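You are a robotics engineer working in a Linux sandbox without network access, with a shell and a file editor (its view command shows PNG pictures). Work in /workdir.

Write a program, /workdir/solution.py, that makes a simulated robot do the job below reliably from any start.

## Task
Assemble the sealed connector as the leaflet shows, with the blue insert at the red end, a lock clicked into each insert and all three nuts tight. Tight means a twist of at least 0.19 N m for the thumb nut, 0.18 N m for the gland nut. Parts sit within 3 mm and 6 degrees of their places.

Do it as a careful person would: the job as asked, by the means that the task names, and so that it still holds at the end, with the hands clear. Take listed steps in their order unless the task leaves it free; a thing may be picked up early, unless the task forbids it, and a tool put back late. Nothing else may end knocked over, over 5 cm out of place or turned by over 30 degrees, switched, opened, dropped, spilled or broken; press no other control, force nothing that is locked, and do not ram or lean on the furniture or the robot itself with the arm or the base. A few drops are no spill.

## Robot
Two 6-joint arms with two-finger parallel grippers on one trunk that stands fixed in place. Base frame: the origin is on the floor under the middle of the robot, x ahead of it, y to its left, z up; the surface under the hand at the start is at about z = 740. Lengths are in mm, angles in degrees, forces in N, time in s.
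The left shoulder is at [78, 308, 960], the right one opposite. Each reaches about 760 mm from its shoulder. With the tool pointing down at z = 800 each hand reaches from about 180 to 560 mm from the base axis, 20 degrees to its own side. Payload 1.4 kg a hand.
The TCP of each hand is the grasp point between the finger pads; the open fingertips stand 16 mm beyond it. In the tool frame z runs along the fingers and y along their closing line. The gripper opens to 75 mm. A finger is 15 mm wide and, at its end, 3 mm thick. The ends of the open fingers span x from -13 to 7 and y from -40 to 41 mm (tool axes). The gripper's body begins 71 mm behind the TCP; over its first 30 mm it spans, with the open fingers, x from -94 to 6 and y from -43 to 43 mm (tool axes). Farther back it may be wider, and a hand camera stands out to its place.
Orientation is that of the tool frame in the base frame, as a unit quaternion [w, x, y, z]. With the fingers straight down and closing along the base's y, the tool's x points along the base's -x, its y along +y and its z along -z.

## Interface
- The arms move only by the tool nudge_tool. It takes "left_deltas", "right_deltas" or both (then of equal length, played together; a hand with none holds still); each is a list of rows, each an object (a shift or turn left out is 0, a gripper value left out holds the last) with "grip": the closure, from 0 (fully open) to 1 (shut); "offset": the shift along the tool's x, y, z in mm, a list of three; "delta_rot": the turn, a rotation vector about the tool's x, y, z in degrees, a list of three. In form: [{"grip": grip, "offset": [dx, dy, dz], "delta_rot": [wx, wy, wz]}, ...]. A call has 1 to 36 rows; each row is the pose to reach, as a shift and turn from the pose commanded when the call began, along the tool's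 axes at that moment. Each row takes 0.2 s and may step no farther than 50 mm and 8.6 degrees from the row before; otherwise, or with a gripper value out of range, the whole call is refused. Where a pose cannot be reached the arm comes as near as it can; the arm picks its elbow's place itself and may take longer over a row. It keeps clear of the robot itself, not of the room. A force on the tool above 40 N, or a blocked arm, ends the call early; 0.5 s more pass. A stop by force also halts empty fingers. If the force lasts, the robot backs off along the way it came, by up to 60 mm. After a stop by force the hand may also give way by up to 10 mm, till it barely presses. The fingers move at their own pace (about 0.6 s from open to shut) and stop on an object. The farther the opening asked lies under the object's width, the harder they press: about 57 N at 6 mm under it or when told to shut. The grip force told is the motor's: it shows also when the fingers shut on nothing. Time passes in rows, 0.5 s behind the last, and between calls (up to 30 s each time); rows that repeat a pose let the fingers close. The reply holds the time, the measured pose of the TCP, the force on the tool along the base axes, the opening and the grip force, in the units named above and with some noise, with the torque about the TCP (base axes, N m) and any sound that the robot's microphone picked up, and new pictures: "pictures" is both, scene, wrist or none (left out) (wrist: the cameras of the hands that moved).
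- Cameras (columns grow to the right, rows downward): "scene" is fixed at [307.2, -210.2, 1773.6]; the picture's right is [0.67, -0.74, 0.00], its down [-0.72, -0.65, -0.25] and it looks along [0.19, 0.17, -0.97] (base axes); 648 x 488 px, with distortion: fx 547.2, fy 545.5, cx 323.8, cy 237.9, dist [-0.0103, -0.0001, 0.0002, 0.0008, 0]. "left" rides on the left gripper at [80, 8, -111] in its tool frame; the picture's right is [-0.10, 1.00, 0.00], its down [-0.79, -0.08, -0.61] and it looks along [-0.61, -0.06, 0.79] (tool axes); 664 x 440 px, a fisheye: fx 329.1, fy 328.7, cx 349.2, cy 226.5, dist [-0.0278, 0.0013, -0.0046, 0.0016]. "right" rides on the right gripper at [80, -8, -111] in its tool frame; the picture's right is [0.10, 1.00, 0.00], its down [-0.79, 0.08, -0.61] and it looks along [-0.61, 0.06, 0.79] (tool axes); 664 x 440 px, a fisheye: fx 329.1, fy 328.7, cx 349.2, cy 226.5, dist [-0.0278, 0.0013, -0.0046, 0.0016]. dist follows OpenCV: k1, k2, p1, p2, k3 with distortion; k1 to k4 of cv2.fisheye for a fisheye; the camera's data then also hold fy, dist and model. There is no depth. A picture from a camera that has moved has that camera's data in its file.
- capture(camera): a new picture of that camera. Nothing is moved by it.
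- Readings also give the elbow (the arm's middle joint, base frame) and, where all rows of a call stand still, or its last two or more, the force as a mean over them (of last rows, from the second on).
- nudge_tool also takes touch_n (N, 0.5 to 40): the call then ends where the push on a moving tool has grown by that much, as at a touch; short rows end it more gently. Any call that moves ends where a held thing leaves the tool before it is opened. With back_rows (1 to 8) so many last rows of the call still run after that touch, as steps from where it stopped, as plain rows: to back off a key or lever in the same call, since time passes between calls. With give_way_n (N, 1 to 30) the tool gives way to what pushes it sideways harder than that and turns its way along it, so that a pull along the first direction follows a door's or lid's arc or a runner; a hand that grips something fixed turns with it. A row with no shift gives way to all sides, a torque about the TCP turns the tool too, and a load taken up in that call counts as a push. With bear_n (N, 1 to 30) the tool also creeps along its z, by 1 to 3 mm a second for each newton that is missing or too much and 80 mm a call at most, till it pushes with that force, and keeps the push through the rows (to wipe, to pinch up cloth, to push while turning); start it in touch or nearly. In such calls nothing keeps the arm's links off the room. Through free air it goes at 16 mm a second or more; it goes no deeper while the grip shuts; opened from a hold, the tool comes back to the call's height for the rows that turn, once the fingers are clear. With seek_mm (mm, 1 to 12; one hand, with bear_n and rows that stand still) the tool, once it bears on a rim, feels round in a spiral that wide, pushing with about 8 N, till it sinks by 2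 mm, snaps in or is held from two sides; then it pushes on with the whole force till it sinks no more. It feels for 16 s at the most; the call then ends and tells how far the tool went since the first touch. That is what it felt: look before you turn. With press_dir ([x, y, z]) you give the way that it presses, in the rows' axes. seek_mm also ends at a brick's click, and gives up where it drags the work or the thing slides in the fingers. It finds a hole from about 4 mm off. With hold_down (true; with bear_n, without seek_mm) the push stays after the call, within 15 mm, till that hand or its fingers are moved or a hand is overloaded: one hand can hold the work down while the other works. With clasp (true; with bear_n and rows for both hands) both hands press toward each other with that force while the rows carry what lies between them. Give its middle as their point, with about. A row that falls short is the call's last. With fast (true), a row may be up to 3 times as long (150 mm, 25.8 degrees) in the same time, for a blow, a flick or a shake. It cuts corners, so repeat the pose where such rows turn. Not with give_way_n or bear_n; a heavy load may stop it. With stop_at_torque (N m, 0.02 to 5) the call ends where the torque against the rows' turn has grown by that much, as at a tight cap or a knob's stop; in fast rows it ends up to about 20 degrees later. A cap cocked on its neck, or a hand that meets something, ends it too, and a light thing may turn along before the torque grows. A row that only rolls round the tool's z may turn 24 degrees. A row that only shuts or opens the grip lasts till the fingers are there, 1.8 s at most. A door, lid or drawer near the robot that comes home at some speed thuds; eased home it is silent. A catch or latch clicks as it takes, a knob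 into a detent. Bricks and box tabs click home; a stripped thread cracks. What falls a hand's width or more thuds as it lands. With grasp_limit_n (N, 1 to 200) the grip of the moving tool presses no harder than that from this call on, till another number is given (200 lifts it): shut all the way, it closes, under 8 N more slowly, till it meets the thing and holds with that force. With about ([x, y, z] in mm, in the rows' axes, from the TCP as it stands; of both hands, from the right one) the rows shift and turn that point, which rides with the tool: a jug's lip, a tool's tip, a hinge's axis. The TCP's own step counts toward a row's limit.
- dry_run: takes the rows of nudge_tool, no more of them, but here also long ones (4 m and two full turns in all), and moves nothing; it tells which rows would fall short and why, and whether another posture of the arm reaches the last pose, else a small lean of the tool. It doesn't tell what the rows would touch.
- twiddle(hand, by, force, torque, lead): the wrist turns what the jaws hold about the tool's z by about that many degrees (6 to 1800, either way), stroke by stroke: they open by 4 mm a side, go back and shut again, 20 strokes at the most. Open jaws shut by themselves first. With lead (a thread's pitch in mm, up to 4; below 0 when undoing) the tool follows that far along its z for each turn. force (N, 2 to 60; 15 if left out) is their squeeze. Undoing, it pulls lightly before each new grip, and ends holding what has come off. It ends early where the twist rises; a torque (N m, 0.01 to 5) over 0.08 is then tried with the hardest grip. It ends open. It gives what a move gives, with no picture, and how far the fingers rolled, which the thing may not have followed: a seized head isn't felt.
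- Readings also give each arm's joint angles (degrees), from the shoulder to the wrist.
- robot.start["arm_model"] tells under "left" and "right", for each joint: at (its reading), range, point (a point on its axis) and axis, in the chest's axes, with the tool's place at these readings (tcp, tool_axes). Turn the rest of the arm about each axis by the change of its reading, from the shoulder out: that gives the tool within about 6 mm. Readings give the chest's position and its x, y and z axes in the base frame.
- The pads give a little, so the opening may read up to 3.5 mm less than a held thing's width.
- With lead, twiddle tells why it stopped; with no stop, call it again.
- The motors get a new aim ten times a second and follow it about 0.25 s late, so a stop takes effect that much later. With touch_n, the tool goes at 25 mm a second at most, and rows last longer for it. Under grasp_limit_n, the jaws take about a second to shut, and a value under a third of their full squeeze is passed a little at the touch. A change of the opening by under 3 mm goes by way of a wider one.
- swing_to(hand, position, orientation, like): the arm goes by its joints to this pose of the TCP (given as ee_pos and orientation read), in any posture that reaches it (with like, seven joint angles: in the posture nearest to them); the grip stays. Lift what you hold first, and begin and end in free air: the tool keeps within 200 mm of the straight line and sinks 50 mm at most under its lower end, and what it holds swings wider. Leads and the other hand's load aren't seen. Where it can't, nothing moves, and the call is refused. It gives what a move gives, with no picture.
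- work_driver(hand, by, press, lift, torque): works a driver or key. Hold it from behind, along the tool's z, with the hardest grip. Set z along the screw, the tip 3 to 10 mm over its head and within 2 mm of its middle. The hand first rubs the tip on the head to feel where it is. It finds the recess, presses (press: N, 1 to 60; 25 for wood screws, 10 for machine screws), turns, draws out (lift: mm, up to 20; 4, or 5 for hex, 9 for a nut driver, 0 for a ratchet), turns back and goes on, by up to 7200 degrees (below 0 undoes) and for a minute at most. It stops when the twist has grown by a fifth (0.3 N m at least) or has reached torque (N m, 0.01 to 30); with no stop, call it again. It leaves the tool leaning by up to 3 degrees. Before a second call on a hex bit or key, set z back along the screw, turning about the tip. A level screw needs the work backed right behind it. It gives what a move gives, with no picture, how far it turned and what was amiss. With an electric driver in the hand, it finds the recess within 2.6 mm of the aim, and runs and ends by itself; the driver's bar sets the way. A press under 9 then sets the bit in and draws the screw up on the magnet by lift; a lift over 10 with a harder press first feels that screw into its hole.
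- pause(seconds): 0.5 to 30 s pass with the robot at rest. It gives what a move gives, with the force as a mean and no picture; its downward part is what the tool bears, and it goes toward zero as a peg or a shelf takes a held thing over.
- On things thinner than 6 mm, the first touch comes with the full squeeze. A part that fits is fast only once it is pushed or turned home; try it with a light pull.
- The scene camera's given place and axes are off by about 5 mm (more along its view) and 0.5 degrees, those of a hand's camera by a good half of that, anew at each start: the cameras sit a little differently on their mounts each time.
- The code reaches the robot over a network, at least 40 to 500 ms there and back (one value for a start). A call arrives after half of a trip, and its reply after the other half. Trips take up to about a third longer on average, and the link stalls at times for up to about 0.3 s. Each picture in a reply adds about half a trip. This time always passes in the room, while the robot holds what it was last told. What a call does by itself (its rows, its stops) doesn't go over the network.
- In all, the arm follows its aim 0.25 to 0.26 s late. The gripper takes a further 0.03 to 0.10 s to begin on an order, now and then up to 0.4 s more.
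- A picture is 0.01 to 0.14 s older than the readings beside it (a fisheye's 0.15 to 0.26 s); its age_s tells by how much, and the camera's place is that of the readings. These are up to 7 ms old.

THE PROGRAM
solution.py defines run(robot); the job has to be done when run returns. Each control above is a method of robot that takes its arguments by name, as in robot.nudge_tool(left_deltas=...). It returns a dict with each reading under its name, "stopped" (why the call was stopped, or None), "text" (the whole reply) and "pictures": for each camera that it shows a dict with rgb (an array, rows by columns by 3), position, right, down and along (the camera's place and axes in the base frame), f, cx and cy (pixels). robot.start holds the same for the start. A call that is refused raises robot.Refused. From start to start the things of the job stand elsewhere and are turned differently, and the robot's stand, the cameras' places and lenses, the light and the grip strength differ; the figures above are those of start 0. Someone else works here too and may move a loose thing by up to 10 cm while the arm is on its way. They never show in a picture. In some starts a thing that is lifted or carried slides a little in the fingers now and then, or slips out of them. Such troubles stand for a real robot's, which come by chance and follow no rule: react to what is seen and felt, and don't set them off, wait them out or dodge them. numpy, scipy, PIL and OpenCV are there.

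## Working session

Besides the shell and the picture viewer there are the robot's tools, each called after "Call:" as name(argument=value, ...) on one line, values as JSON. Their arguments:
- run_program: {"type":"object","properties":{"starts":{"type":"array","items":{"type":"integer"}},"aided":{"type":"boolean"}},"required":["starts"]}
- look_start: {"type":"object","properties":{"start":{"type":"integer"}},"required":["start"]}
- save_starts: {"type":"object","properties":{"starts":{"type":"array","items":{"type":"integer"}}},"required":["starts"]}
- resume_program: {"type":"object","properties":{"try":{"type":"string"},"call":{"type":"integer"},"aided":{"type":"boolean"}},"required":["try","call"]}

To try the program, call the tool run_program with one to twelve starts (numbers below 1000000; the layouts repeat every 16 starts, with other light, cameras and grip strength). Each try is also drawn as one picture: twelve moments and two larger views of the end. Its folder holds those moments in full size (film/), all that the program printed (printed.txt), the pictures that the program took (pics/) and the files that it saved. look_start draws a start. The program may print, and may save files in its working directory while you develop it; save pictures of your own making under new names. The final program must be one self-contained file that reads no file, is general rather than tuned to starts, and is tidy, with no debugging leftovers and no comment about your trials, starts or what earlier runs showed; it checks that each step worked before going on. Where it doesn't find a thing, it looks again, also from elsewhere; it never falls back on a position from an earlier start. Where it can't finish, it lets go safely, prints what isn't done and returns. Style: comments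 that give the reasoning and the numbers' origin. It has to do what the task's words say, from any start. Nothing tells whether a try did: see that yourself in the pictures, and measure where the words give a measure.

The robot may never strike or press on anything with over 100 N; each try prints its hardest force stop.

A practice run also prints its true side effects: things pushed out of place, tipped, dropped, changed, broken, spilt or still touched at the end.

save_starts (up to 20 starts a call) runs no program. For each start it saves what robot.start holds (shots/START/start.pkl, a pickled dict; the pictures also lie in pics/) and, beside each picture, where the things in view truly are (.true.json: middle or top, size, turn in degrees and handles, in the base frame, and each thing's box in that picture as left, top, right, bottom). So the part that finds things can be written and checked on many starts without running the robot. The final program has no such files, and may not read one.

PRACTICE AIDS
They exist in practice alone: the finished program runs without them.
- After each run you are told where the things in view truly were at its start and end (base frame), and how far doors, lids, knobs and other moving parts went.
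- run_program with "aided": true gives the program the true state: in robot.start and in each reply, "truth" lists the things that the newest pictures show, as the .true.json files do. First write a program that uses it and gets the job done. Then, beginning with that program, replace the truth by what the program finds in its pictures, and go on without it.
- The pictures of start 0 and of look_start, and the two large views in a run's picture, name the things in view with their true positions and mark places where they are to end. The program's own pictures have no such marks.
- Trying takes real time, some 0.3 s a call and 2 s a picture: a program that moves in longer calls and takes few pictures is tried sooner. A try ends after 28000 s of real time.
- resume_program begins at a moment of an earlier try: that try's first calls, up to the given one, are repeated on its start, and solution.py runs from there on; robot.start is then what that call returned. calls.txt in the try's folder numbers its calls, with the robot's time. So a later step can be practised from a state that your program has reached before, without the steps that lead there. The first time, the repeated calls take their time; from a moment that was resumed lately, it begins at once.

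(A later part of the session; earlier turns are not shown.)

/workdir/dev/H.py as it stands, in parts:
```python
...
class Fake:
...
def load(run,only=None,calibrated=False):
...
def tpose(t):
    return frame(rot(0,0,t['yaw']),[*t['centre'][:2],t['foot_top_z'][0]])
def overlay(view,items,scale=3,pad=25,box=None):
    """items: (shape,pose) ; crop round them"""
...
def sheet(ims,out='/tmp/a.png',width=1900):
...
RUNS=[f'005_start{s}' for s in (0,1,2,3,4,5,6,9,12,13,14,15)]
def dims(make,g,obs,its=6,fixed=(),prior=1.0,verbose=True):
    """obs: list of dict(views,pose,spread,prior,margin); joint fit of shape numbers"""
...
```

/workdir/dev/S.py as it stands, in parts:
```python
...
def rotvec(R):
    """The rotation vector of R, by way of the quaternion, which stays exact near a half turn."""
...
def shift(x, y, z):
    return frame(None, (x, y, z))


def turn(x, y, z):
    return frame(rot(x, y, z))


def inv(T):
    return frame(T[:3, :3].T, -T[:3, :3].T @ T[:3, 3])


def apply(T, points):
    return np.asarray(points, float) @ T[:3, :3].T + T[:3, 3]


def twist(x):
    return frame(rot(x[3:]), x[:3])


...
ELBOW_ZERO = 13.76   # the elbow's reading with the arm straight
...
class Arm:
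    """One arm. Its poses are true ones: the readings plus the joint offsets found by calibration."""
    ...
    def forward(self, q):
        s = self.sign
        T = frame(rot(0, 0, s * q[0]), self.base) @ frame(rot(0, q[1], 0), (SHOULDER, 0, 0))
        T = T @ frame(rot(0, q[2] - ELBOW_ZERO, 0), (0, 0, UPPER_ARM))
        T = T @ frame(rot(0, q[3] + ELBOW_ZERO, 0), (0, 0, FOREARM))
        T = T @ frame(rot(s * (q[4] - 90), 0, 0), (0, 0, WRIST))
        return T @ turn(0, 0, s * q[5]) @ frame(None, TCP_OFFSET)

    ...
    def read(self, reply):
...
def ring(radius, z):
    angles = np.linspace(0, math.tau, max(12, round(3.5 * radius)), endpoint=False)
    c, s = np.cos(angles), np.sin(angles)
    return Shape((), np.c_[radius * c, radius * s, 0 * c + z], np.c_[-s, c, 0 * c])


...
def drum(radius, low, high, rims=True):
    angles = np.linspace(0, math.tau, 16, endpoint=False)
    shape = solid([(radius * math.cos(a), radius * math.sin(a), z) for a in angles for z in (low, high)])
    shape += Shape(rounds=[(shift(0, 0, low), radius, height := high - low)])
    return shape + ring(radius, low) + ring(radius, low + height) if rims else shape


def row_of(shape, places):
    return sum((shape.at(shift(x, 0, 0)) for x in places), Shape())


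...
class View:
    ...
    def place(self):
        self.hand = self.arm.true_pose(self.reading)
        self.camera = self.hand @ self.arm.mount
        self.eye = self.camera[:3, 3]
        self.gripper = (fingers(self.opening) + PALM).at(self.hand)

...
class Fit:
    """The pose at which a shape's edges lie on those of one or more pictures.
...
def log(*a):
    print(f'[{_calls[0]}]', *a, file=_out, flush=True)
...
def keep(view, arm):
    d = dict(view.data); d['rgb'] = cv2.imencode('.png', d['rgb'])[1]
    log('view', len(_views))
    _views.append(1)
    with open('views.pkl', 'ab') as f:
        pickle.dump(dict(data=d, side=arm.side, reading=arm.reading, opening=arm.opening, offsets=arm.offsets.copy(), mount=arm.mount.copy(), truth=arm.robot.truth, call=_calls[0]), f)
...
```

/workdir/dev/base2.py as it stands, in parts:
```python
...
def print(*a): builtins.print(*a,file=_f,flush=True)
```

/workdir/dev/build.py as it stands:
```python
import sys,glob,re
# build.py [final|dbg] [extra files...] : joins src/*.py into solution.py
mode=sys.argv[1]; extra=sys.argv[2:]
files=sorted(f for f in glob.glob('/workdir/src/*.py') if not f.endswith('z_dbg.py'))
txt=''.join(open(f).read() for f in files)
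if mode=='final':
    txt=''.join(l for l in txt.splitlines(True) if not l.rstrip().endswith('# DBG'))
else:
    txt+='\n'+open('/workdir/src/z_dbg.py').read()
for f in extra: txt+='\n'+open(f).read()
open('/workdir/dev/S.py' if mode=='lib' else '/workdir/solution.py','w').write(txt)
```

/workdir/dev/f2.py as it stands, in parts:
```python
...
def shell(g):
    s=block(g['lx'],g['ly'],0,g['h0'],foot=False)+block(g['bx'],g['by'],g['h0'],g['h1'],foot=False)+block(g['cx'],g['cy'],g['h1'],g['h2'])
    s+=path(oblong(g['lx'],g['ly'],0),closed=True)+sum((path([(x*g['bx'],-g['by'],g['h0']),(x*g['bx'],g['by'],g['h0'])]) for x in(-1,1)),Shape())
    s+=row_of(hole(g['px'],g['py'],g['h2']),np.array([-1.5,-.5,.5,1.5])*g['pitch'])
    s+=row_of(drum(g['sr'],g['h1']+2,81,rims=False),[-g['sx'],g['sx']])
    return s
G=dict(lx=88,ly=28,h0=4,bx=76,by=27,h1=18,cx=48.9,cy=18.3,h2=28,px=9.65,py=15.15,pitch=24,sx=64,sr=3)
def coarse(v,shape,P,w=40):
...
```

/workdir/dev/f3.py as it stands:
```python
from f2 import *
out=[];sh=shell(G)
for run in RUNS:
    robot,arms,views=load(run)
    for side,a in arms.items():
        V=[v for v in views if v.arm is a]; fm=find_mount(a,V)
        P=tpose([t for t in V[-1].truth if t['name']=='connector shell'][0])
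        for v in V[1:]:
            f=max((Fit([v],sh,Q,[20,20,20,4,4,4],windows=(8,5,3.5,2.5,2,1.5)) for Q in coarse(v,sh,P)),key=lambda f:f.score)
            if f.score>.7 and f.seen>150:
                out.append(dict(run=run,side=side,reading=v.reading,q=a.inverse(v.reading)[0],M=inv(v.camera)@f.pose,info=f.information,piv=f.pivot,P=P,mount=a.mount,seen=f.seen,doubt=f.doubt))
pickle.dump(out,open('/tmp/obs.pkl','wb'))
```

```bash
cd /workdir/dev && cat > f4.py <<'E'
from H import *
O=pickle.load(open('/tmp/obs.pkl','rb'))
robot,arms,_=load(RUNS[0],only=[])
def run(prior,name,show=False):
  tot=[];X=[]
  for run in RUNS:
    for side,a in arms.items():
        obs=[o for o in O if o['run']==run and o['side']==side]
        for o in obs:
            C=np.linalg.inv(o['info']+1e-4*np.eye(6))*2+np.diag(np.array([.5,.5,.5,.15,.15,.15])**2);o['L']=np.linalg.cholesky(np.linalg.inv(C)).T
        def res(x,raw=False):
            r=[]
            for o in obs:
                Q=twist(x[12:18])@shift(*a.base)@twist(x[18:24])@shift(*-a.base)@a.forward(o['q']+x[:6])@twist(x[6:12])@o['mount']@o['M'];P=o['P'];piv=o['piv']
                Q=shift(*P[:3,3])@turn(0,0,x[24])@shift(*-P[:3,3])@Q
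                d=np.r_[apply(P,piv)-apply(Q,piv),rotvec(P[:3,:3]@Q[:3,:3].T)]
                r.append(d if raw else o['L']@d)
            return np.array(r) if raw else np.r_[np.concatenate(r),x/prior]
        s=least_squares(res,np.zeros(25));tot.append(res(s.x,True));X.append(s.x)
        if show: print(run[4:],side[0],len(obs),s.x[:6].round(1),s.x[6:12].round(1),s.x[12:15].round(1),np.sqrt((tot[-1]**2).mean(0)).round(1))
  print(name,np.sqrt((np.vstack(tot)**2).mean(0)).round(2),'mean',np.mean(X,0).round(1))
e=1e-3
run(np.r_[[8]*6,[.5]*3,[.15]*3,.4,.4,e,e,e,e,[e]*6,.3],'joints',True)
run(np.r_[[8]*6,[5]*3,[.15]*3,.4,.4,e,e,e,e,[e]*6,.3],'+tool shift')
run(np.r_[[8]*6,[.5]*3,[3]*3,.4,.4,e,e,e,e,[e]*6,.3],'+tool turn')
run(np.r_[[8]*6,[.5]*3,[.15]*3,10,10,10,e,e,e,[e]*6,.3],'+base shift',True)
run(np.r_[[8]*6,[.5]*3,[.15]*3,.4,.4,e,e,e,e,[e]*3,2,2,e,.3],'+base tilt')
E
time python3 f4.py
```

```text
start0 l 6 [-0.3  1.1 -1.8  1.7  0.1  2. ] [-1.4 -0.5 -1.5  0.4 -0.4  0. ] [-0.1  0.2  0. ] [1.  2.1 2.9 1.  0.5 0.5]
start0 r 6 [ 0.6 -2.1  3.2 -3.9  0.2 -1. ] [ 0.2  0.3 -3.3 -0.2 -0.6 -0. ] [-1.4 -0.4  0. ] [1.5 1.7 2.2 0.2 0.3 0.3]
start1 l 6 [ 0.2  1.2 -2.3  2.3  1.2  0.1] [-1.4 -0.3 -0.8  0.2 -0.1  0. ] [0. 0. 0.] [0.9 1.2 0.7 0.6 0.7 0.2]
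start1 r 5 [ 0.1  0.7 -1.1  1.8  1.1 -2.5] [-1.5  0.3 -0.4 -0.2 -0.1 -0. ] [1.1 0.7 0. ] [0.9 1.5 0.6 0.7 0.3 0.2]
start2 l 5 [ -0.8   7.1 -13.2  12.2   0.2  -2.2] [-0.2 -1.6 -0.4 -0.1  0.2  0.1] [-0.1  0.2  0. ] [2.1 2.  3.  1.  0.6 0.3]
start2 r 6 [-0.4  1.2 -2.3  2.7  0.2  1.9] [-0.9  0.2 -0.8 -0.  -0.3 -0. ] [0.3 0.1 0. ] [0.4 1.3 1.2 0.4 0.2 0.1]
start3 l 6 [-0.   0.4 -0.6  0.3  0.   1.5] [-1.1 -0.3 -1.8  0.4 -0.5  0. ] [-0.5  0.5  0. ] [0.8 0.7 1.6 0.4 0.3 0.2]
start3 r 6 [-1.1  1.2 -2.1  2.5 -1.   3.3] [-1.   0.3 -0.8 -0.2 -0.2 -0. ] [0.3 0.1 0. ] [0.3 1.6 0.8 1.  1.  0.2]
start4 l 6 [-0.   0.8 -1.3  1.  -0.3 -1.7] [-1.1 -0.  -1.5  0.2 -0.5  0. ] [-0.1  0.1  0. ] [0.8 0.8 1.5 0.5 0.5 0.3]
start4 r 6 [ 0.2  0.4 -1.1  0.8  0.3 -3.1] [-1.5  0.7 -1.  -0.  -0.3 -0.1] [0.1 0.1 0. ] [0.7 1.1 1.6 0.7 0.3 0.3]
start5 l 6 [-0.9  1.2 -2.   2.4 -1.2  0.6] [-1.1 -0.2 -0.8  0.2 -0.4  0. ] [ 0.3 -0.1  0. ] [0.8 0.9 1.3 0.7 0.2 0.2]
start5 r 6 [-0.2 -0.5  0.2 -0.9 -1.4 -2.1] [-0.6  0.1 -1.6 -0.  -0.6 -0. ] [-1.  -0.6 -0. ] [0.9 1.  1.8 0.2 0.3 0.2]
start6 l 6 [ 0.3  0.3 -0.6  0.2  1.3  4.3] [-0.7 -0.4 -1.9  0.3 -0.4  0. ] [-0.6  0.5  0. ] [0.8 1.  1.4 0.6 0.4 0.5]
start6 r 6 [ 1.1  0.4 -1.2  0.2  3.2  2.1] [-0.7 -0.  -1.4 -0.  -0.4  0. ] [-0.6 -0.3  0. ] [0.9 1.5 0.8 0.4 0.4 0.1]
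start9 l 4 [-0.8  4.3 -6.9  6.9  0.2 -2.4] [-1.3 -1.3 -0.1  0.   0.2  0.1] [ 0.5 -0.3  0. ] [1.4 1.4 1.4 0.2 0.4 0.2]
start9 r 6 [-0.1 -1.7  2.5 -2.7 -1.1  1.9] [-0.4  0.2 -2.6 -0.3 -0.8 -0. ] [-1.2 -0.5 -0. ] [1.1 1.6 2.6 0.2 0.2 0.1]
start12 l 5 [-1.2  1.  -1.5  2.8 -1.6  2.4] [-1.7 -0.8 -0.6  0.1 -0.2  0.1] [ 0.7 -0.5  0. ] [0.8 1.5 0.8 0.5 0.3 0.2]
start12 r 6 [ 0.1 -0.3  0.2 -0.4  0.6  2.9] [-0.8 -0.1 -1.9 -0.1 -0.5  0. ] [-0.5 -0.3  0. ] [1.4 0.9 0.6 0.2 0.3 0.4]
start13 l 6 [-0.6  1.1 -1.8  1.8 -0.9 -0.1] [-1.9 -0.5 -0.7  0.1 -0.3  0. ] [ 0.1 -0.   0. ] [0.9 0.9 0.7 0.4 0.3 0.1]
start13 r 5 [-1.3  5.  -8.5  8.8  0.4 -3.1] [-0.5  0.8  0.7  0.  -0.1 -0.1] [0.7 0.3 0. ] [0.8 1.4 0.7 1.  0.6 0.5]
start14 l 6 [-0.6  1.6 -2.5  3.1 -0.7 -2.5] [-1.6 -0.3 -0.4  0.3 -0.3  0. ] [ 0.8 -0.5  0. ] [1.2 2.2 3.  1.  0.4 0.3]
start14 r 6 [ 0.9 -0.3  0.1 -0.9  1.9  0.3] [-0.8  0.3 -1.9 -0.2 -0.6 -0. ] [-1.1 -0.6 -0. ] [1.2 1.2 1.5 0.3 0.6 0.2]
start15 l 6 [ 1.  -1.2  1.2 -2.4  1.  -0.6] [-1.2  0.2 -1.6  0.2 -0.4 -0. ] [-0.9  0.6 -0. ] [1.5 1.2 1.2 0.7 0.6 0.5]
start15 r 6 [ 0.4 -2.   3.  -3.3 -0.7  2. ] [-1.6  0.4 -1.9 -0.2 -0.7 -0. ] [-2.  -1.3  0. ] [2.4 1.9 3.2 0.5 0.8 0.2]
joints [1.16 1.42 1.76 0.61 0.48 0.29] mean [-0.1  0.9 -1.7  1.5  0.1  0.2 -1.  -0.1 -1.2  0.  -0.3  0.  -0.2 -0.1  0.   0.  -0.  -0.  -0.  -0.   0.   0.  -0.   0.  -0.1]
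+tool shift [1.08 1.35 1.75 0.57 0.48 0.29] mean [-0.2  1.1 -1.3  1.   0.1 -0.  -1.8 -0.2 -4.8  0.  -0.2  0.  -0.  -0.1  0.   0.  -0.  -0.  -0.  -0.   0.   0.  -0.   0.  -0.1]
+tool turn [1.12 1.41 1.6  0.66 0.54 0.31] mean [-0.1  0.9 -1.8  1.6  0.2  0.7 -0.8 -0.  -1.1  0.1 -0.6  0.1 -0.1 -0.1  0.   0.  -0.  -0.  -0.  -0.   0.   0.  -0.   0.  -0.1]
start0 l 6 [ 0.3  3.1 -1.2 -0.6  0.1  1.9] [-1.2 -0.6 -0.5  0.3 -0.3  0. ] [ 1.2  7.5 20.7] [1.1 2.2 2.4 0.8 0.5 0.5]
start0 r 6 [-0.1  1.2  2.3 -6.7  0.2 -1.1] [-0.4  0.3 -0.9 -0.1 -0.2 -0. ] [-15.9   1.2  23.5] [0.5 1.1 2.5 0.2 0.2 0.2]
start1 l 6 [ 0.5  2.1 -1.7  0.9  1.2  0. ] [-1.3 -0.3 -0.5  0.2 -0.1  0. ] [-0.1  3.2 10.4] [0.9 1.2 0.6 0.5 0.6 0.2]
start1 r 5 [ 0.1  0.5  1.3  0.2  1.2 -2.7] [-0.6  0.3 -0.7 -0.2 -0.2 -0. ] [ 4.9  3.8 10.4] [0.3 1.1 0.6 0.3 0.2 0.2]
start2 l 5 [ -0.2   7.6 -13.4  11.9   0.2  -2.2] [-0.1 -1.7 -0.2 -0.1  0.3  0.1] [2.9 6.5 3.1] [2.1 2.1 2.9 1.  0.6 0.3]
start2 r 6 [-0.5  2.3 -1.   0.6  0.2  1.8] [-0.7  0.1 -0.3 -0.  -0.3 -0. ] [-0.9  0.5 15.5] [0.6 1.1 1.1 0.2 0.3 0.1]
start3 l 6 [ 0.3  2.2 -0.5 -1.8  0.   1.4] [-0.9 -0.4 -0.7  0.4 -0.4  0. ] [-3.8  6.1 16.4] [0.6 0.7 1.2 0.4 0.2 0.3]
start3 r 6 [-1.   2.  -0.8  0.7 -1.   3.2] [-0.8  0.2 -0.5 -0.2 -0.2 -0. ] [ 0.8 -1.6 12.4] [0.6 1.4 0.8 0.9 0.9 0.2]
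start4 l 6 [-0.   2.5 -0.7 -1.2 -0.3 -1.8] [-0.7 -0.1 -0.7  0.2 -0.4  0. ] [-3.   1.9 17.5] [0.6 1.  0.9 0.4 0.7 0.3]
start4 r 6 [-0.1  1.3 -0.  -1.   0.3 -3.3] [-1.2  0.7 -0.6 -0.  -0.3 -0. ] [-2.2  1.2 12.3] [0.8 1.  1.4 0.6 0.3 0.3]
start5 l 6 [-0.3  2.  -0.9  0.9 -1.1  0.6] [-0.6 -0.1 -0.5  0.2 -0.4  0. ] [ 3.1  3.7 12.3] [0.7 0.8 1.3 0.5 0.3 0.2]
start5 r 6 [-0.2  1.9 -1.5 -1.9 -1.4 -2.2] [-0.7  0.2 -0.3  0.  -0.3 -0. ] [-10.   -5.   11.9] [0.7 1.  1.1 0.2 0.2 0.1]
start6 l 6 [ 0.4  1.9 -1.1 -1.2  1.2  4. ] [-0.8 -0.5 -0.7  0.2 -0.2  0. ] [-4.8  4.8 11.8] [0.7 1.2 1.1 0.6 0.3 0.5]
start6 r 6 [ 0.8  2.1 -1.3 -1.5  3.2  2. ] [-0.9  0.  -0.4  0.  -0.2 -0. ] [-7.8 -0.4 13.3] [0.7 1.5 0.9 0.3 0.4 0.1]
start9 l 4 [-1.3  2.7 -2.4  4.5  0.3 -3. ] [-1.6 -1.1  0.2  0.   0.   0.1] [ 4.3 -7.9  8.2] [0.8 0.7 1.5 0.3 0.3 0.1]
start9 r 6 [-0.7  0.8  1.1 -4.2 -1.2  1.7] [-0.8  0.2 -0.9 -0.3 -0.5 -0. ] [-13.1  -0.   14.3] [1.  1.2 2.4 0.4 0.2 0.1]
start12 l 5 [-1.2  1.6  0.9  0.2 -1.6  2.1] [-1.1 -0.7 -0.3  0.2 -0.4  0. ] [ 2.6 -2.4 16.7] [0.7 0.9 0.7 0.2 0.4 0.1]
start12 r 6 [ 0.3  1.3  0.4 -2.4  0.5  2.8] [-1.  -0.1 -0.7 -0.1 -0.4  0. ] [-5.2 -4.4 14.8] [1.2 0.8 0.9 0.2 0.3 0.3]
start13 l 6 [-0.5  1.6 -1.2  0.9 -0.9 -0.2] [-1.7 -0.5 -0.5  0.1 -0.3  0. ] [0.2 0.9 6.7] [1.  0.8 0.8 0.4 0.3 0.1]
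start13 r 5 [-0.   3.8 -5.2  7.3  0.2 -2.5] [-0.5  0.5  0.2  0.  -0.3 -0. ] [13.3 -5.7  4.1] [0.5 1.1 0.7 0.9 0.6 0.5]
start14 l 6 [-0.1  1.7 -1.1  2.  -0.6 -2.4] [-1.  -0.3 -0.6  0.3 -0.5  0. ] [5.9 1.4 8. ] [0.9 2.  3.  0.8 0.4 0.3]
start14 r 6 [ 0.3  1.9 -1.  -2.5  1.9  0. ] [-1.   0.4 -0.6 -0.1 -0.3 -0. ] [-12.2  -0.3  13.4] [0.6 1.4 0.6 0.4 0.5 0.3]
start15 l 6 [ 0.2  0.3  0.7 -3.7  1.  -0.9] [-1.4 -0.1 -0.7  0.2 -0.2  0. ] [-11.4  -1.6   9.2] [1.3 1.  1.6 0.6 0.3 0.5]
start15 r 6 [ 0.8  2.3  4.1 -9.5 -0.7  1.6] [-1.2  0.6 -0.2 -0.  -0.1 -0. ] [-13.8 -11.4  41.6] [0.6 1.1 2.7 0.5 0.6 0.2]
+base shift [0.88 1.25 1.61 0.54 0.44 0.29] mean [-0.1  2.1 -1.  -0.3  0.1  0.  -0.9 -0.1 -0.5  0.  -0.3  0.  -2.7  0.1 13.7  0.  -0.  -0.  -0.   0.   0.   0.  -0.   0.  -0. ]
+base tilt [1.06 1.27 1.62 0.49 0.48 0.27] mean [-0.1  0.7 -1.7  1.6 -0.3  0.3 -1.1 -0.1 -1.   0.  -0.3  0.  -0.2 -0.   0.   0.  -0.  -0.  -0.  -0.   0.  -0.4 -0.2  0.  -0.1]
real	0m17.783s
user	0m17.885s
sys	0m0.044s
```

```bash
cd /workdir/dev && cat > f5.py <<'E'
from f2 import *
cal=pickle.load(open('cal.pkl','rb'));obs=[];sh=shell(G)
for run in RUNS:
    robot,arms,views=load(run)
    for side,a in arms.items():
        a.offsets,a.mount=cal[run,side]
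    for i,v in enumerate(views):
        v.place()
        if i%7<2: continue
        P=tpose([t for t in v.truth if t['name']=='connector shell'][0])
        f=Fit([v],sh,P,[20,20,20,4,4,4],windows=(12,8,5,3.5,2.5,2,1.5))
        if f.score>.8 and f.seen>500: obs.append(dict(views=[v],pose=f.pose,prior=f.pose,spread=[20,20,20,4,4,4]))
print(len(obs))
g=dims(shell,dict(G),obs,its=8,fixed=('lx',))
sheet([overlay(o['views'][0],[(shell(g),o['pose'])],4,10) for o in obs[3:100:22]],width=2000)
E
time python3 f5.py
```

```text
103
{'lx': 88, 'ly': 28.09, 'h0': 4.0, 'bx': 75.95, 'by': 27.0, 'h1': 17.58, 'cx': 48.88, 'cy': 18.38, 'h2': 27.67, 'px': 9.65, 'py': 15.15, 'pitch': 23.97, 'sx': 63.91, 'sr': 2.88} score [0.82 0.85 0.9 ]
{'lx': 88, 'ly': 28.15, 'h0': 4.0, 'bx': 76.06, 'by': 27.04, 'h1': 16.61, 'cx': 49.01, 'cy': 18.45, 'h2': 26.71, 'px': 9.67, 'py': 15.18, 'pitch': 24.02, 'sx': 64.02, 'sr': 2.82} score [0.8  0.86 0.91]
{'lx': 88, 'ly': 28.14, 'h0': 4.0, 'bx': 76.09, 'by': 27.05, 'h1': 16.45, 'cx': 49.04, 'cy': 18.46, 'h2': 26.54, 'px': 9.68, 'py': 15.18, 'pitch': 24.04, 'sx': 64.06, 'sr': 2.83} score [0.8  0.86 0.91]
real	0m19.917s
user	0m19.701s
sys	0m0.343s
```

View /tmp/a.png

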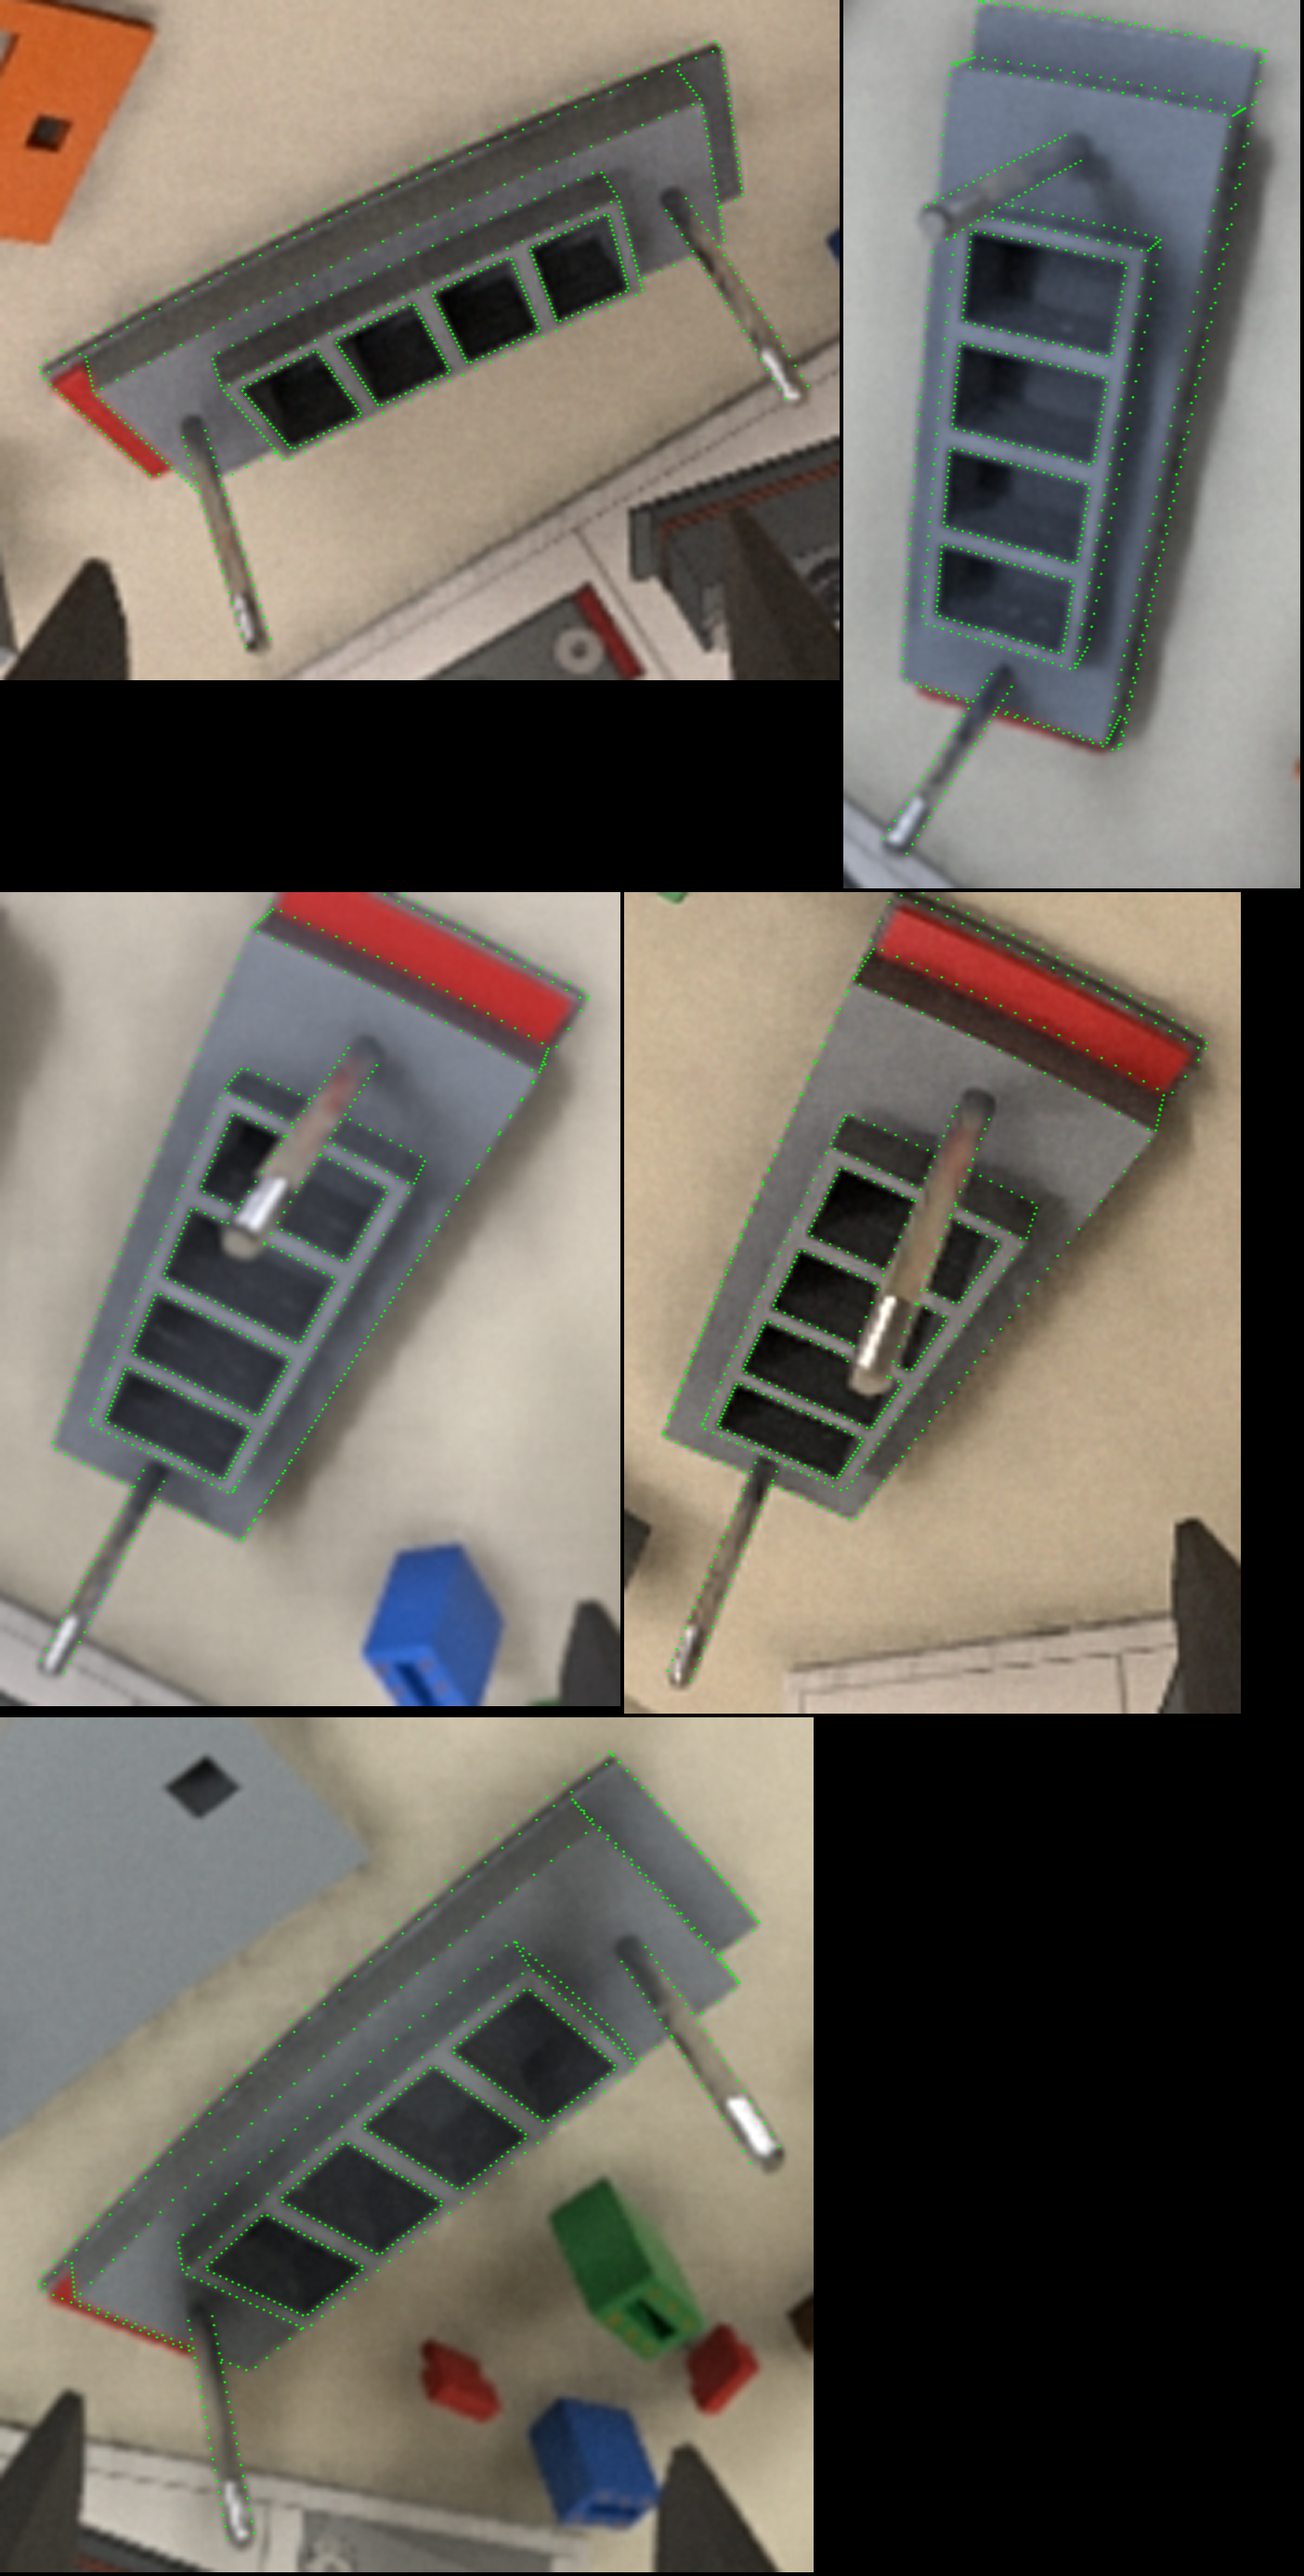

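```bash
cd /workdir/dev && python3 - <<'E'
s=open('f2.py').read()
s=s.replace("""    s+=row_of(drum(g['sr'],g['h1']+2,81,rims=False),[-g['sx'],g['sx']])""","""    s+=row_of(drum(g['sr'],g['h1']+2,g['top'],rims=False)+ring(g['sr'],g['top']),[-g['sx'],g['sx']])""").replace("h0=4,bx=76,by=27,h1=18,cx=48.9,cy=18.3,h2=28,px=9.65,py=15.15,pitch=24,sx=64,sr=3","h0=4.5,bx=76,by=27,h1=16.4,cx=49,cy=18.45,h2=26.4,px=9.68,py=15.18,pitch=24,sx=64,sr=2.85,top=80.5")
open('f2.py','w').write(s)
s=open('f5.py').read().replace("its=8","its=16").replace("4,10) for o in obs[3:100:22]],width=2000","3,6) for o in obs[25:70:22]],width=2000")
open('f5.py','w').write(s)
E
time python3 f5.py
```

```text
107
{'lx': 88, 'ly': 28.11, 'h0': 2.51, 'bx': 75.96, 'by': 27.03, 'h1': 14.94, 'cx': 48.94, 'cy': 18.43, 'h2': 25.0, 'px': 9.66, 'py': 15.17, 'pitch': 24.0, 'sx': 63.95, 'sr': 2.81, 'top': 79.11} score [0.82 0.86 0.9 ]
{'lx': 88, 'ly': 28.25, 'h0': 0.07, 'bx': 75.64, 'by': 26.91, 'h1': 13.98, 'cx': 48.71, 'cy': 18.36, 'h2': 24.07, 'px': 9.61, 'py': 15.11, 'pitch': 23.87, 'sx': 63.59, 'sr': 2.78, 'top': 78.2} score [0.84 0.89 0.93]
{'lx': 88, 'ly': 28.25, 'h0': 0.06, 'bx': 75.64, 'by': 26.9, 'h1': 13.99, 'cx': 48.72, 'cy': 18.36, 'h2': 24.09, 'px': 9.61, 'py': 15.11, 'pitch': 23.87, 'sx': 63.59, 'sr': 2.79, 'top': 78.21} score [0.84 0.89 0.93]
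real	0m33.636s
user	0m33.531s
sys	0m0.268s
```

View /tmp/a.png

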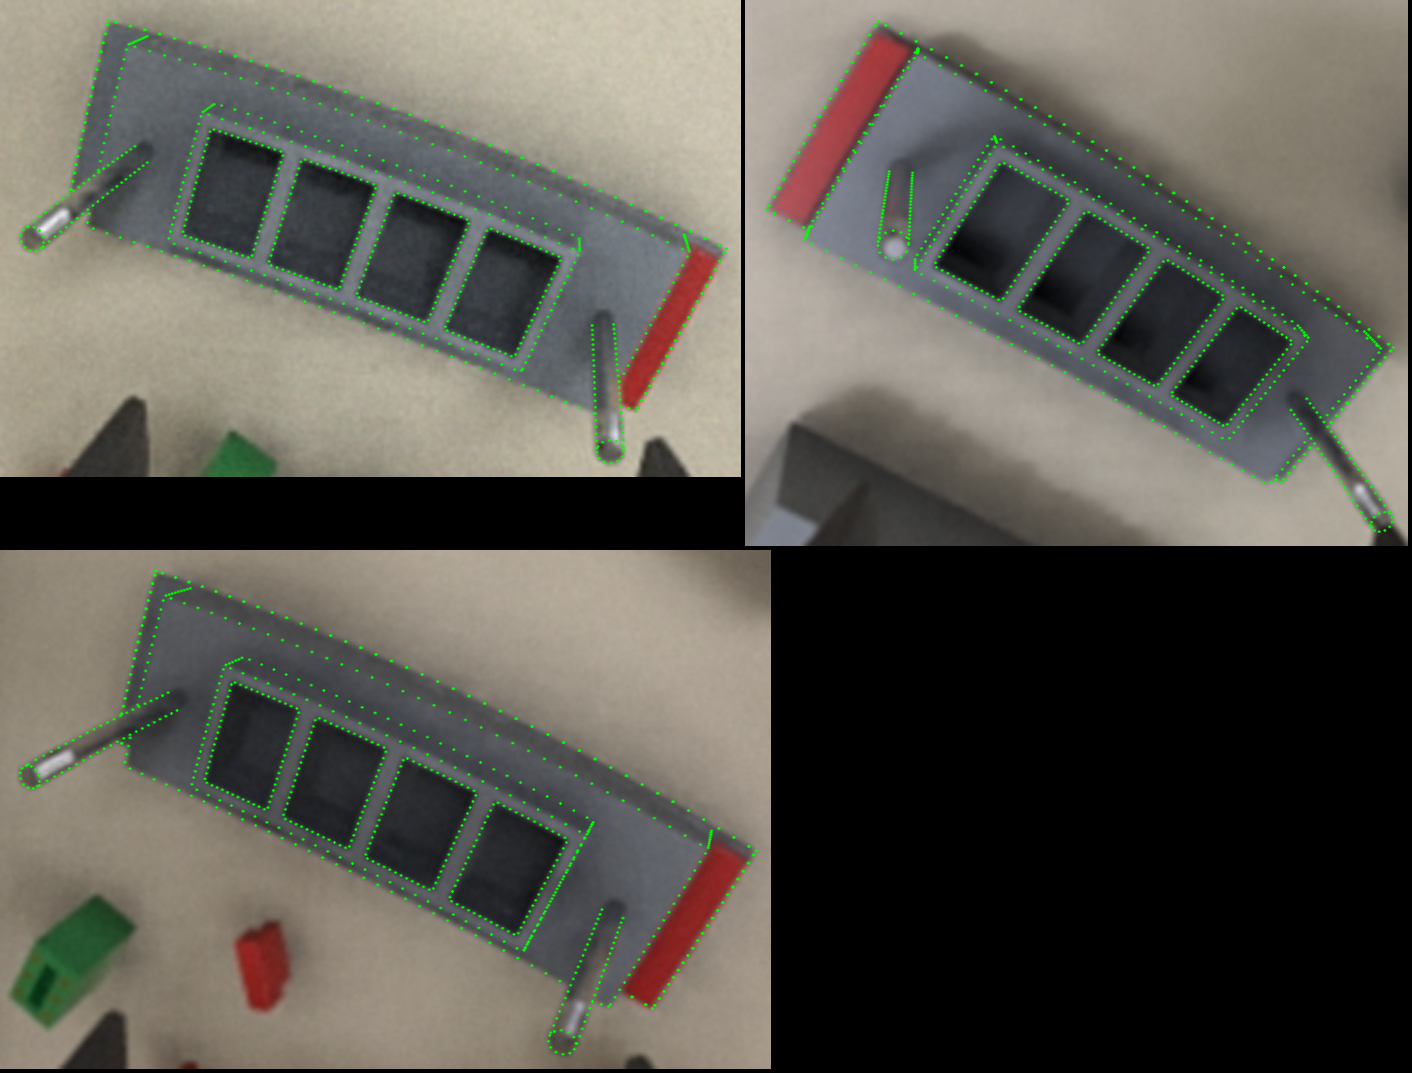

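```bash
cd /workdir/dev && python3 - <<'E'
s=open('f5.py').read()
s=s[:s.index("g=dims")]+'''
for h0,h1 in((2,15),(2,16),(3,16),(3,17),(4,17),(4,18),(2,17),(1.5,16)):
    sh=shell({**G,'h0':h0,'h1':h1,'h2':h1+10,'top':h1+64.5})
    print(h0,h1,np.mean([Fit(o['views'],sh,o['pose']@shift(0,0,16.4-h1),o['spread'],windows=(3,2,1.5,1.5)).score for o in obs[::2]]).round(3))
'''
open('f6.py','w').write(s)
E
time python3 f6.py
```

```text
107
2 15 0.874
2 16 0.881
3 16 0.872
3 17 0.861
4 17 0.853
4 18 0.85
2 17 0.863
1.5 16 0.884
real	0m10.452s
user	0m10.367s
sys	0m0.248s
```

```bash
cd /workdir/dev && sed -i 's/h0=4.5,bx=76,by=27,h1=16.4,cx=49,cy=18.45,h2=26.4/h0=2,bx=76,by=27,h1=16,cx=49,cy=18.45,h2=26/' f2.py && sed -i "s/    s+=path(oblong(g\['lx'\],g\['ly'\],0),closed=True)+sum/    s+=sum/" f2.py && cat > conv.py <<'E'
from H import *
for run in ['003_start10','003_start8','003_start7','003_start11','002_start0','004_start10']:
    L=pickle.load(open(f'/workdir/runs/{run}/log.pkl','rb')); n=int(run.split('start')[1])
    st=pickle.load(open(f'/workdir/shots/{n}/start.pkl','rb')); pickle.dump(st,open(f'/workdir/runs/{run}/start.pkl','wb'))
    robot=Fake(st); arms={s:Arm(robot,s) for s in('left','right')}
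    with open(f'/workdir/runs/{run}/views.pkl','wb') as f:
        k=0
        for l in L:
            r=l[-1]
            if not isinstance(r,dict) or 'pictures' not in r or (run[:3]=='003' and l[0]!='cal'): continue
            for h,d in r['pictures'].items():
                if h=='scene' or h+'_ee_pos' not in r: continue
                a=arms[h]; a.read(r); d=dict(d); d['rgb']=cv2.imencode('.png',d['rgb'])[1]; k+=1
                pickle.dump(dict(data=d,side=h,reading=a.reading,opening=a.opening,offsets=a.offsets,mount=a.mount,truth=r.get('truth'),call=0),f)
    print(run,k)
E
python3 conv.py; sed -i "s/^for run in RUNS:/for run in RUNS+['003_start10','003_start8','003_start7','003_start11']:/; s/for v in V\[1:\]:/for v in V[run[:3]=='005':]:/" f3.py; python3 f3.py
cat > f7.py <<'E'
from H import *
O=[o for o in pickle.load(open('/tmp/obs.pkl','rb')) if o['seen']>450]
robot,arms,_=load(RUNS[0],only=[])
groups=sorted(set((o['run'],o['side']) for o in O))
def levers(a,q):
    # horizontal reach of elbow, wrist and hand's middle from the shoulder
    u=math.radians(q[1]);f=u+math.radians(q[2]-ELBOW_ZERO);l=f+math.radians(q[3]+ELBOW_ZERO)
    return math.sin(u),math.sin(f),math.sin(l)
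def jac(o):
    a=arms[o['side']];P=o['P'];piv=o['piv'];q=o['q'];su,sf,sl=levers(a,q);s=a.sign
    def r(x,c):
        dq=np.array([0,c[0]*(su-.7)+c[1]*sl,c[2]*(sf-1)+c[3]*sl,c[4]*sl,c[5]*math.cos(math.radians(q[4])),0])
        Q=a.forward(q+x[:6]+dq)@twist(np.r_[c[6],0,c[7],0,c[8],0])@twist(x[6:12])@o['mount']@o['M']
        Q=shift(x[12],x[13],c[9])@shift(*P[:3,3])@turn(0,0,x[14])@shift(*-P[:3,3])@Q
        return np.r_[apply(P,piv)-apply(Q,piv),rotvec(P[:3,:3]@Q[:3,:3].T)]
    return r
for o in O:
    C=np.linalg.inv(o['info']+1e-4*np.eye(6))*2+np.diag(np.array([.5,.5,.5,.15,.15,.15])**2);o['L']=np.linalg.cholesky(np.linalg.inv(C)).T;o['r']=jac(o)
px=np.r_[[8]*6,[.3]*3,[.15]*3,.3,.3,.3]
def solve(pc,name,show=False):
    X={g:np.zeros(15) for g in groups};c=np.zeros(10)
    for it in range(3):
        A=np.diag(1/pc**2);b=-c/pc**2;keep={}
        for g in groups:
            x=X[g];Jx=[];Jc=[];R=[]
            for o in O:
                if (o['run'],o['side'])!=g: continue
                r0=o['r'](x,c);w=1/np.sqrt(1+(o['L']@r0)**2/9) if it else np.ones(6);L=o['L']*w[:,None]
                R.append(L@r0);Jx.append(L@np.stack([(o['r'](x+1e-3*e,c)-r0)/1e-3 for e in np.eye(15)],1));Jc.append(L@np.stack([(o['r'](x,c+1e-3*e)-r0)/1e-3 for e in np.eye(10)],1))
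            Jx,Jc,R=np.vstack(Jx),np.vstack(Jc),np.concatenate(R);Hx=np.linalg.inv(Jx.T@Jx+np.diag(1/px**2));gx=-Jx.T@R-x/px**2;B=Jx.T@Jc
            A+=Jc.T@Jc-B.T@Hx@B;b+=-Jc.T@R-B.T@Hx@gx;keep[g]=(Hx,gx,B)
        dc=np.linalg.solve(A,b);c+=dc
        for g in groups: Hx,gx,B=keep[g];X[g]+=Hx@(gx-B@dc)
    R=np.array([o['r'](X[o['run'],o['side']],c) for o in O]);print(name,np.sqrt((R**2).mean(0)).round(2),'c',c.round(2),'+-',np.sqrt(np.linalg.inv(A).diagonal()).round(2),'mean',np.mean(list(X.values()),0)[:6].round(1))
    if show:
        for g in groups:
            a=arms[g[1]];H0=np.array([-25,5,100,74,90,-25.]) if g[1]=='left' else np.array([27,10,95,76,90,27.])
            rr=np.array([r for r,o in zip(R,O) if (o['run'],o['side'])==g])
            print(g[0][4:],g[1][0],len(rr),X[g][:6].round(1),np.sqrt((rr**2).mean(0)).round(1))
    return X
e=1e-4
solve(np.full(10,e),'none')
solve(np.r_[[e]*6,5,5,2,e],'gauge')
solve(np.r_[[5]*6,e,e,e,e],'flex')
X=solve(np.r_[[5]*6,5,5,2,e],'all',True)
M=np.array([x[:6] for x in X.values()]);print(np.cov(M.T).round(1));print(np.linalg.eigh(np.cov(M.T)))
E
time python3 f7.py
```

```text
003_start10 18
003_start8 18
003_start7 18
003_start11 18
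002_start0 13
004_start10 25
none [1.43 1.51 1.39 0.36 0.31 0.18] c [-0.  0. -0.  0.  0.  0. -0. -0. -0.  0.] +- [0. 0. 0. 0. 0. 0. 0. 0. 0. 0.] mean [-0.2  0.3 -0.2  0.4  0.  -0.2]
gauge [1.25 1.22 1.37 0.32 0.34 0.19] c [-0.    0.    0.    0.    0.    0.   -1.72 -2.92 -0.25 -0.  ] +- [0.   0.   0.   0.   0.   0.   0.09 0.2  0.04 0.  ] mean [-0.2  0.6 -0.2  0.2  0.  -0.3]
flex [1.35 1.39 1.37 0.31 0.31 0.18] c [ 0.17  0.08  2.2   0.63  0.85  0.49 -0.   -0.   -0.    0.  ] +- [0.08 0.34 0.55 0.64 0.48 0.04 0.   0.   0.   0.  ] mean [-0.2  0.4 -0.8  0.6  0.  -0.2]
all [1.23 1.22 1.37 0.29 0.33 0.18] c [ 0.37  0.31  2.55  0.68  0.48  0.54 -1.85  0.28 -0.22 -0.  ] +- [0.08 0.35 0.55 0.66 0.48 0.09 0.1  0.45 0.04 0.  ] mean [-0.2  0.1 -0.5  0.6  0.  -0.3]
start10 l 9 [-0.7  0.4  0.   0.2 -0.9 -3.1] [0.9 1.  0.9 0.3 0.3 0.2]
start10 r 9 [ 0.1 -1.5  2.2 -2.4 -0.4  0.8] [1.1 1.1 1.3 0.3 0.4 0.1]
start11 l 9 [-0.3  0.3 -0.4  0.8  0.7  0.7] [0.6 0.6 0.6 0.2 0.2 0.2]
start11 r 9 [-0.8  0.2 -0.3  0.9 -1.4 -2.1] [0.8 1.1 0.8 0.2 0.2 0.2]
start7 l 9 [-0.5  0.4 -0.6  0.8 -0.2  0.4] [0.7 0.7 0.7 0.2 0.2 0.1]
start7 r 9 [ 0.1 -1.6  2.2 -2.5 -1.  -1.5] [1.  1.3 1.3 0.2 0.3 0.1]
start8 l 9 [-0.5  0.5 -1.1  1.2 -0.1 -1.4] [0.7 0.7 0.5 0.2 0.2 0.1]
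start8 r 9 [-0.1  1.7 -2.8  2.8  1.6 -1.1] [1.3 1.3 1.2 0.3 0.3 0.2]
start0 l 5 [-0.3 -0.1  0.1  0.2  0.1  1.3] [0.4 0.8 0.4 0.2 0.2 0.2]
start0 r 6 [ 0.6 -3.3  4.8 -4.9  0.2 -0.9] [2.  1.9 1.3 0.1 0.4 0.2]
start1 l 5 [ 0.2  0.9 -1.8  1.9  1.3 -0.2] [0.8 0.9 0.5 0.3 0.2 0.1]
start1 r 5 [ 0.2  0.9 -1.8  1.9  1.3 -2.7] [1.1 2.  0.4 0.2 0.3 0.2]
start12 l 5 [-1.2  1.3 -2.7  3.4 -1.5  2.3] [0.5 1.8 0.7 0.1 0.4 0.1]
start12 r 5 [ 0.1 -1.2  1.4 -1.3  0.4  2.4] [0.6 0.7 0.3 0.2 0.4 0.3]
start13 l 6 [-0.5  0.6 -0.8  1.  -0.8 -0.3] [0.5 0.8 0.9 0.4 0.2 0.1]
start13 r 4 [-1.4  4.6 -7.7  8.   0.3 -3.4] [1.1 1.9 0.8 0.2 0.3 0.1]
start14 l 5 [-0.6  1.5 -2.6  2.8 -0.6 -2.9] [0.9 1.9 1.  0.4 0.1 0.1]
start14 r 5 [ 0.9 -2.2  3.5 -3.1  1.9  0.1] [1.2 1.  0.7 0.2 0.4 0.1]
start15 l 6 [ 1.1 -2.   2.6 -3.5  1.1 -0.8] [1.3 1.  1.6 0.7 0.4 0.5]
start15 r 6 [ 0.4 -2.7  4.3 -4.1 -0.5  1.8] [2.9 2.1 3.2 0.3 0.8 0.1]
start2 l 4 [ -0.9   5.4 -10.3  10.5  -0.4  -3.2] [3.9 1.3 5.4 0.6 0.6 0.2]
start2 r 5 [-0.4  0.9 -1.9  2.3  0.2  1.8] [0.2 1.4 0.7 0.2 0.2 0.2]
start3 l 5 [ 0.  -0.7  0.9 -0.9  0.1  1.1] [0.4 0.3 0.7 0.1 0.2 0.1]
start3 r 4 [-1.1  1.1 -2.   2.2 -1.   3.1] [0.3 1.6 0.7 0.2 0.1 0.1]
start4 l 5 [ 0.  -0.4  0.6 -0.5 -0.2 -2. ] [0.1 0.8 0.6 0.4 0.3 0.2]
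start4 r 6 [ 0.2 -0.1 -0.1  0.   0.4 -3.3] [0.4 1.1 0.8 0.4 0.3 0.1]
start5 l 5 [-0.8  0.7 -1.3  1.7 -1.1  0.3] [0.8 0.9 0.9 0.4 0.2 0.1]
start5 r 6 [-0.2 -1.5  2.  -2.1 -1.4 -2.2] [1.3 0.7 0.5 0.2 0.3 0.2]
start6 l 4 [ 0.4 -0.9  1.2 -1.   1.1  3.6] [0.3 0.4 0.8 0.2 0.3 0.2]
start6 r 5 [ 1.1 -0.8  0.8 -1.1  3.1  1.8] [0.7 1.3 0.9 0.1 0.3 0.1]
start9 l 4 [-0.8  4.2 -7.2  7.   0.1 -2.6] [2.4 1.1 3.  0.2 0.4 0.1]
start9 r 5 [-0.  -2.8  4.  -3.8 -1.2  1.9] [1.7 1.9 1.1 0.3 0.2 0.1]
[[  0.4  -0.9   1.5  -1.6   0.4   0.3]
 [ -0.9   4.1  -6.7   6.8  -0.1  -1.7]
 [  1.5  -6.7  11.1 -11.4   0.1   2.8]
 [ -1.6   6.8 -11.4  11.7  -0.2  -2.7]
 [  0.4  -0.1   0.1  -0.2   1.2   0.2]
 [  0.3  -1.7   2.8  -2.7   0.2   4.3]]
EighResult(eigenvalues=array([ 0.0081081 ,  0.02944437,  0.06202731,  1.2995864 ,  3.54411258, 27.80062649]), eigenvectors=array([[-0.63111505, -0.03042899,  0.68524196, -0.35021158,  0.03662961, -0.08497907],
       [-0.55620561,  0.58531156, -0.44797665, -0.02217559, -0.04586275,  0.38048319],
       [-0.45555051, -0.38219633, -0.48326691,  0.07182711,  0.09664504, -0.63115244],
       [-0.2038549 , -0.71080648, -0.11364196,  0.03452924, -0.14864867,  0.64575083],
       [ 0.20632211, -0.05563054, -0.28633348, -0.93138405, -0.06868099, -0.01249961],
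       [-0.02602317,  0.04549509,  0.03622307,  0.05506763, -0.98000057, -0.18029788]]))
real	0m7.341s
user	0m7.462s
sys	0m0.044s
```

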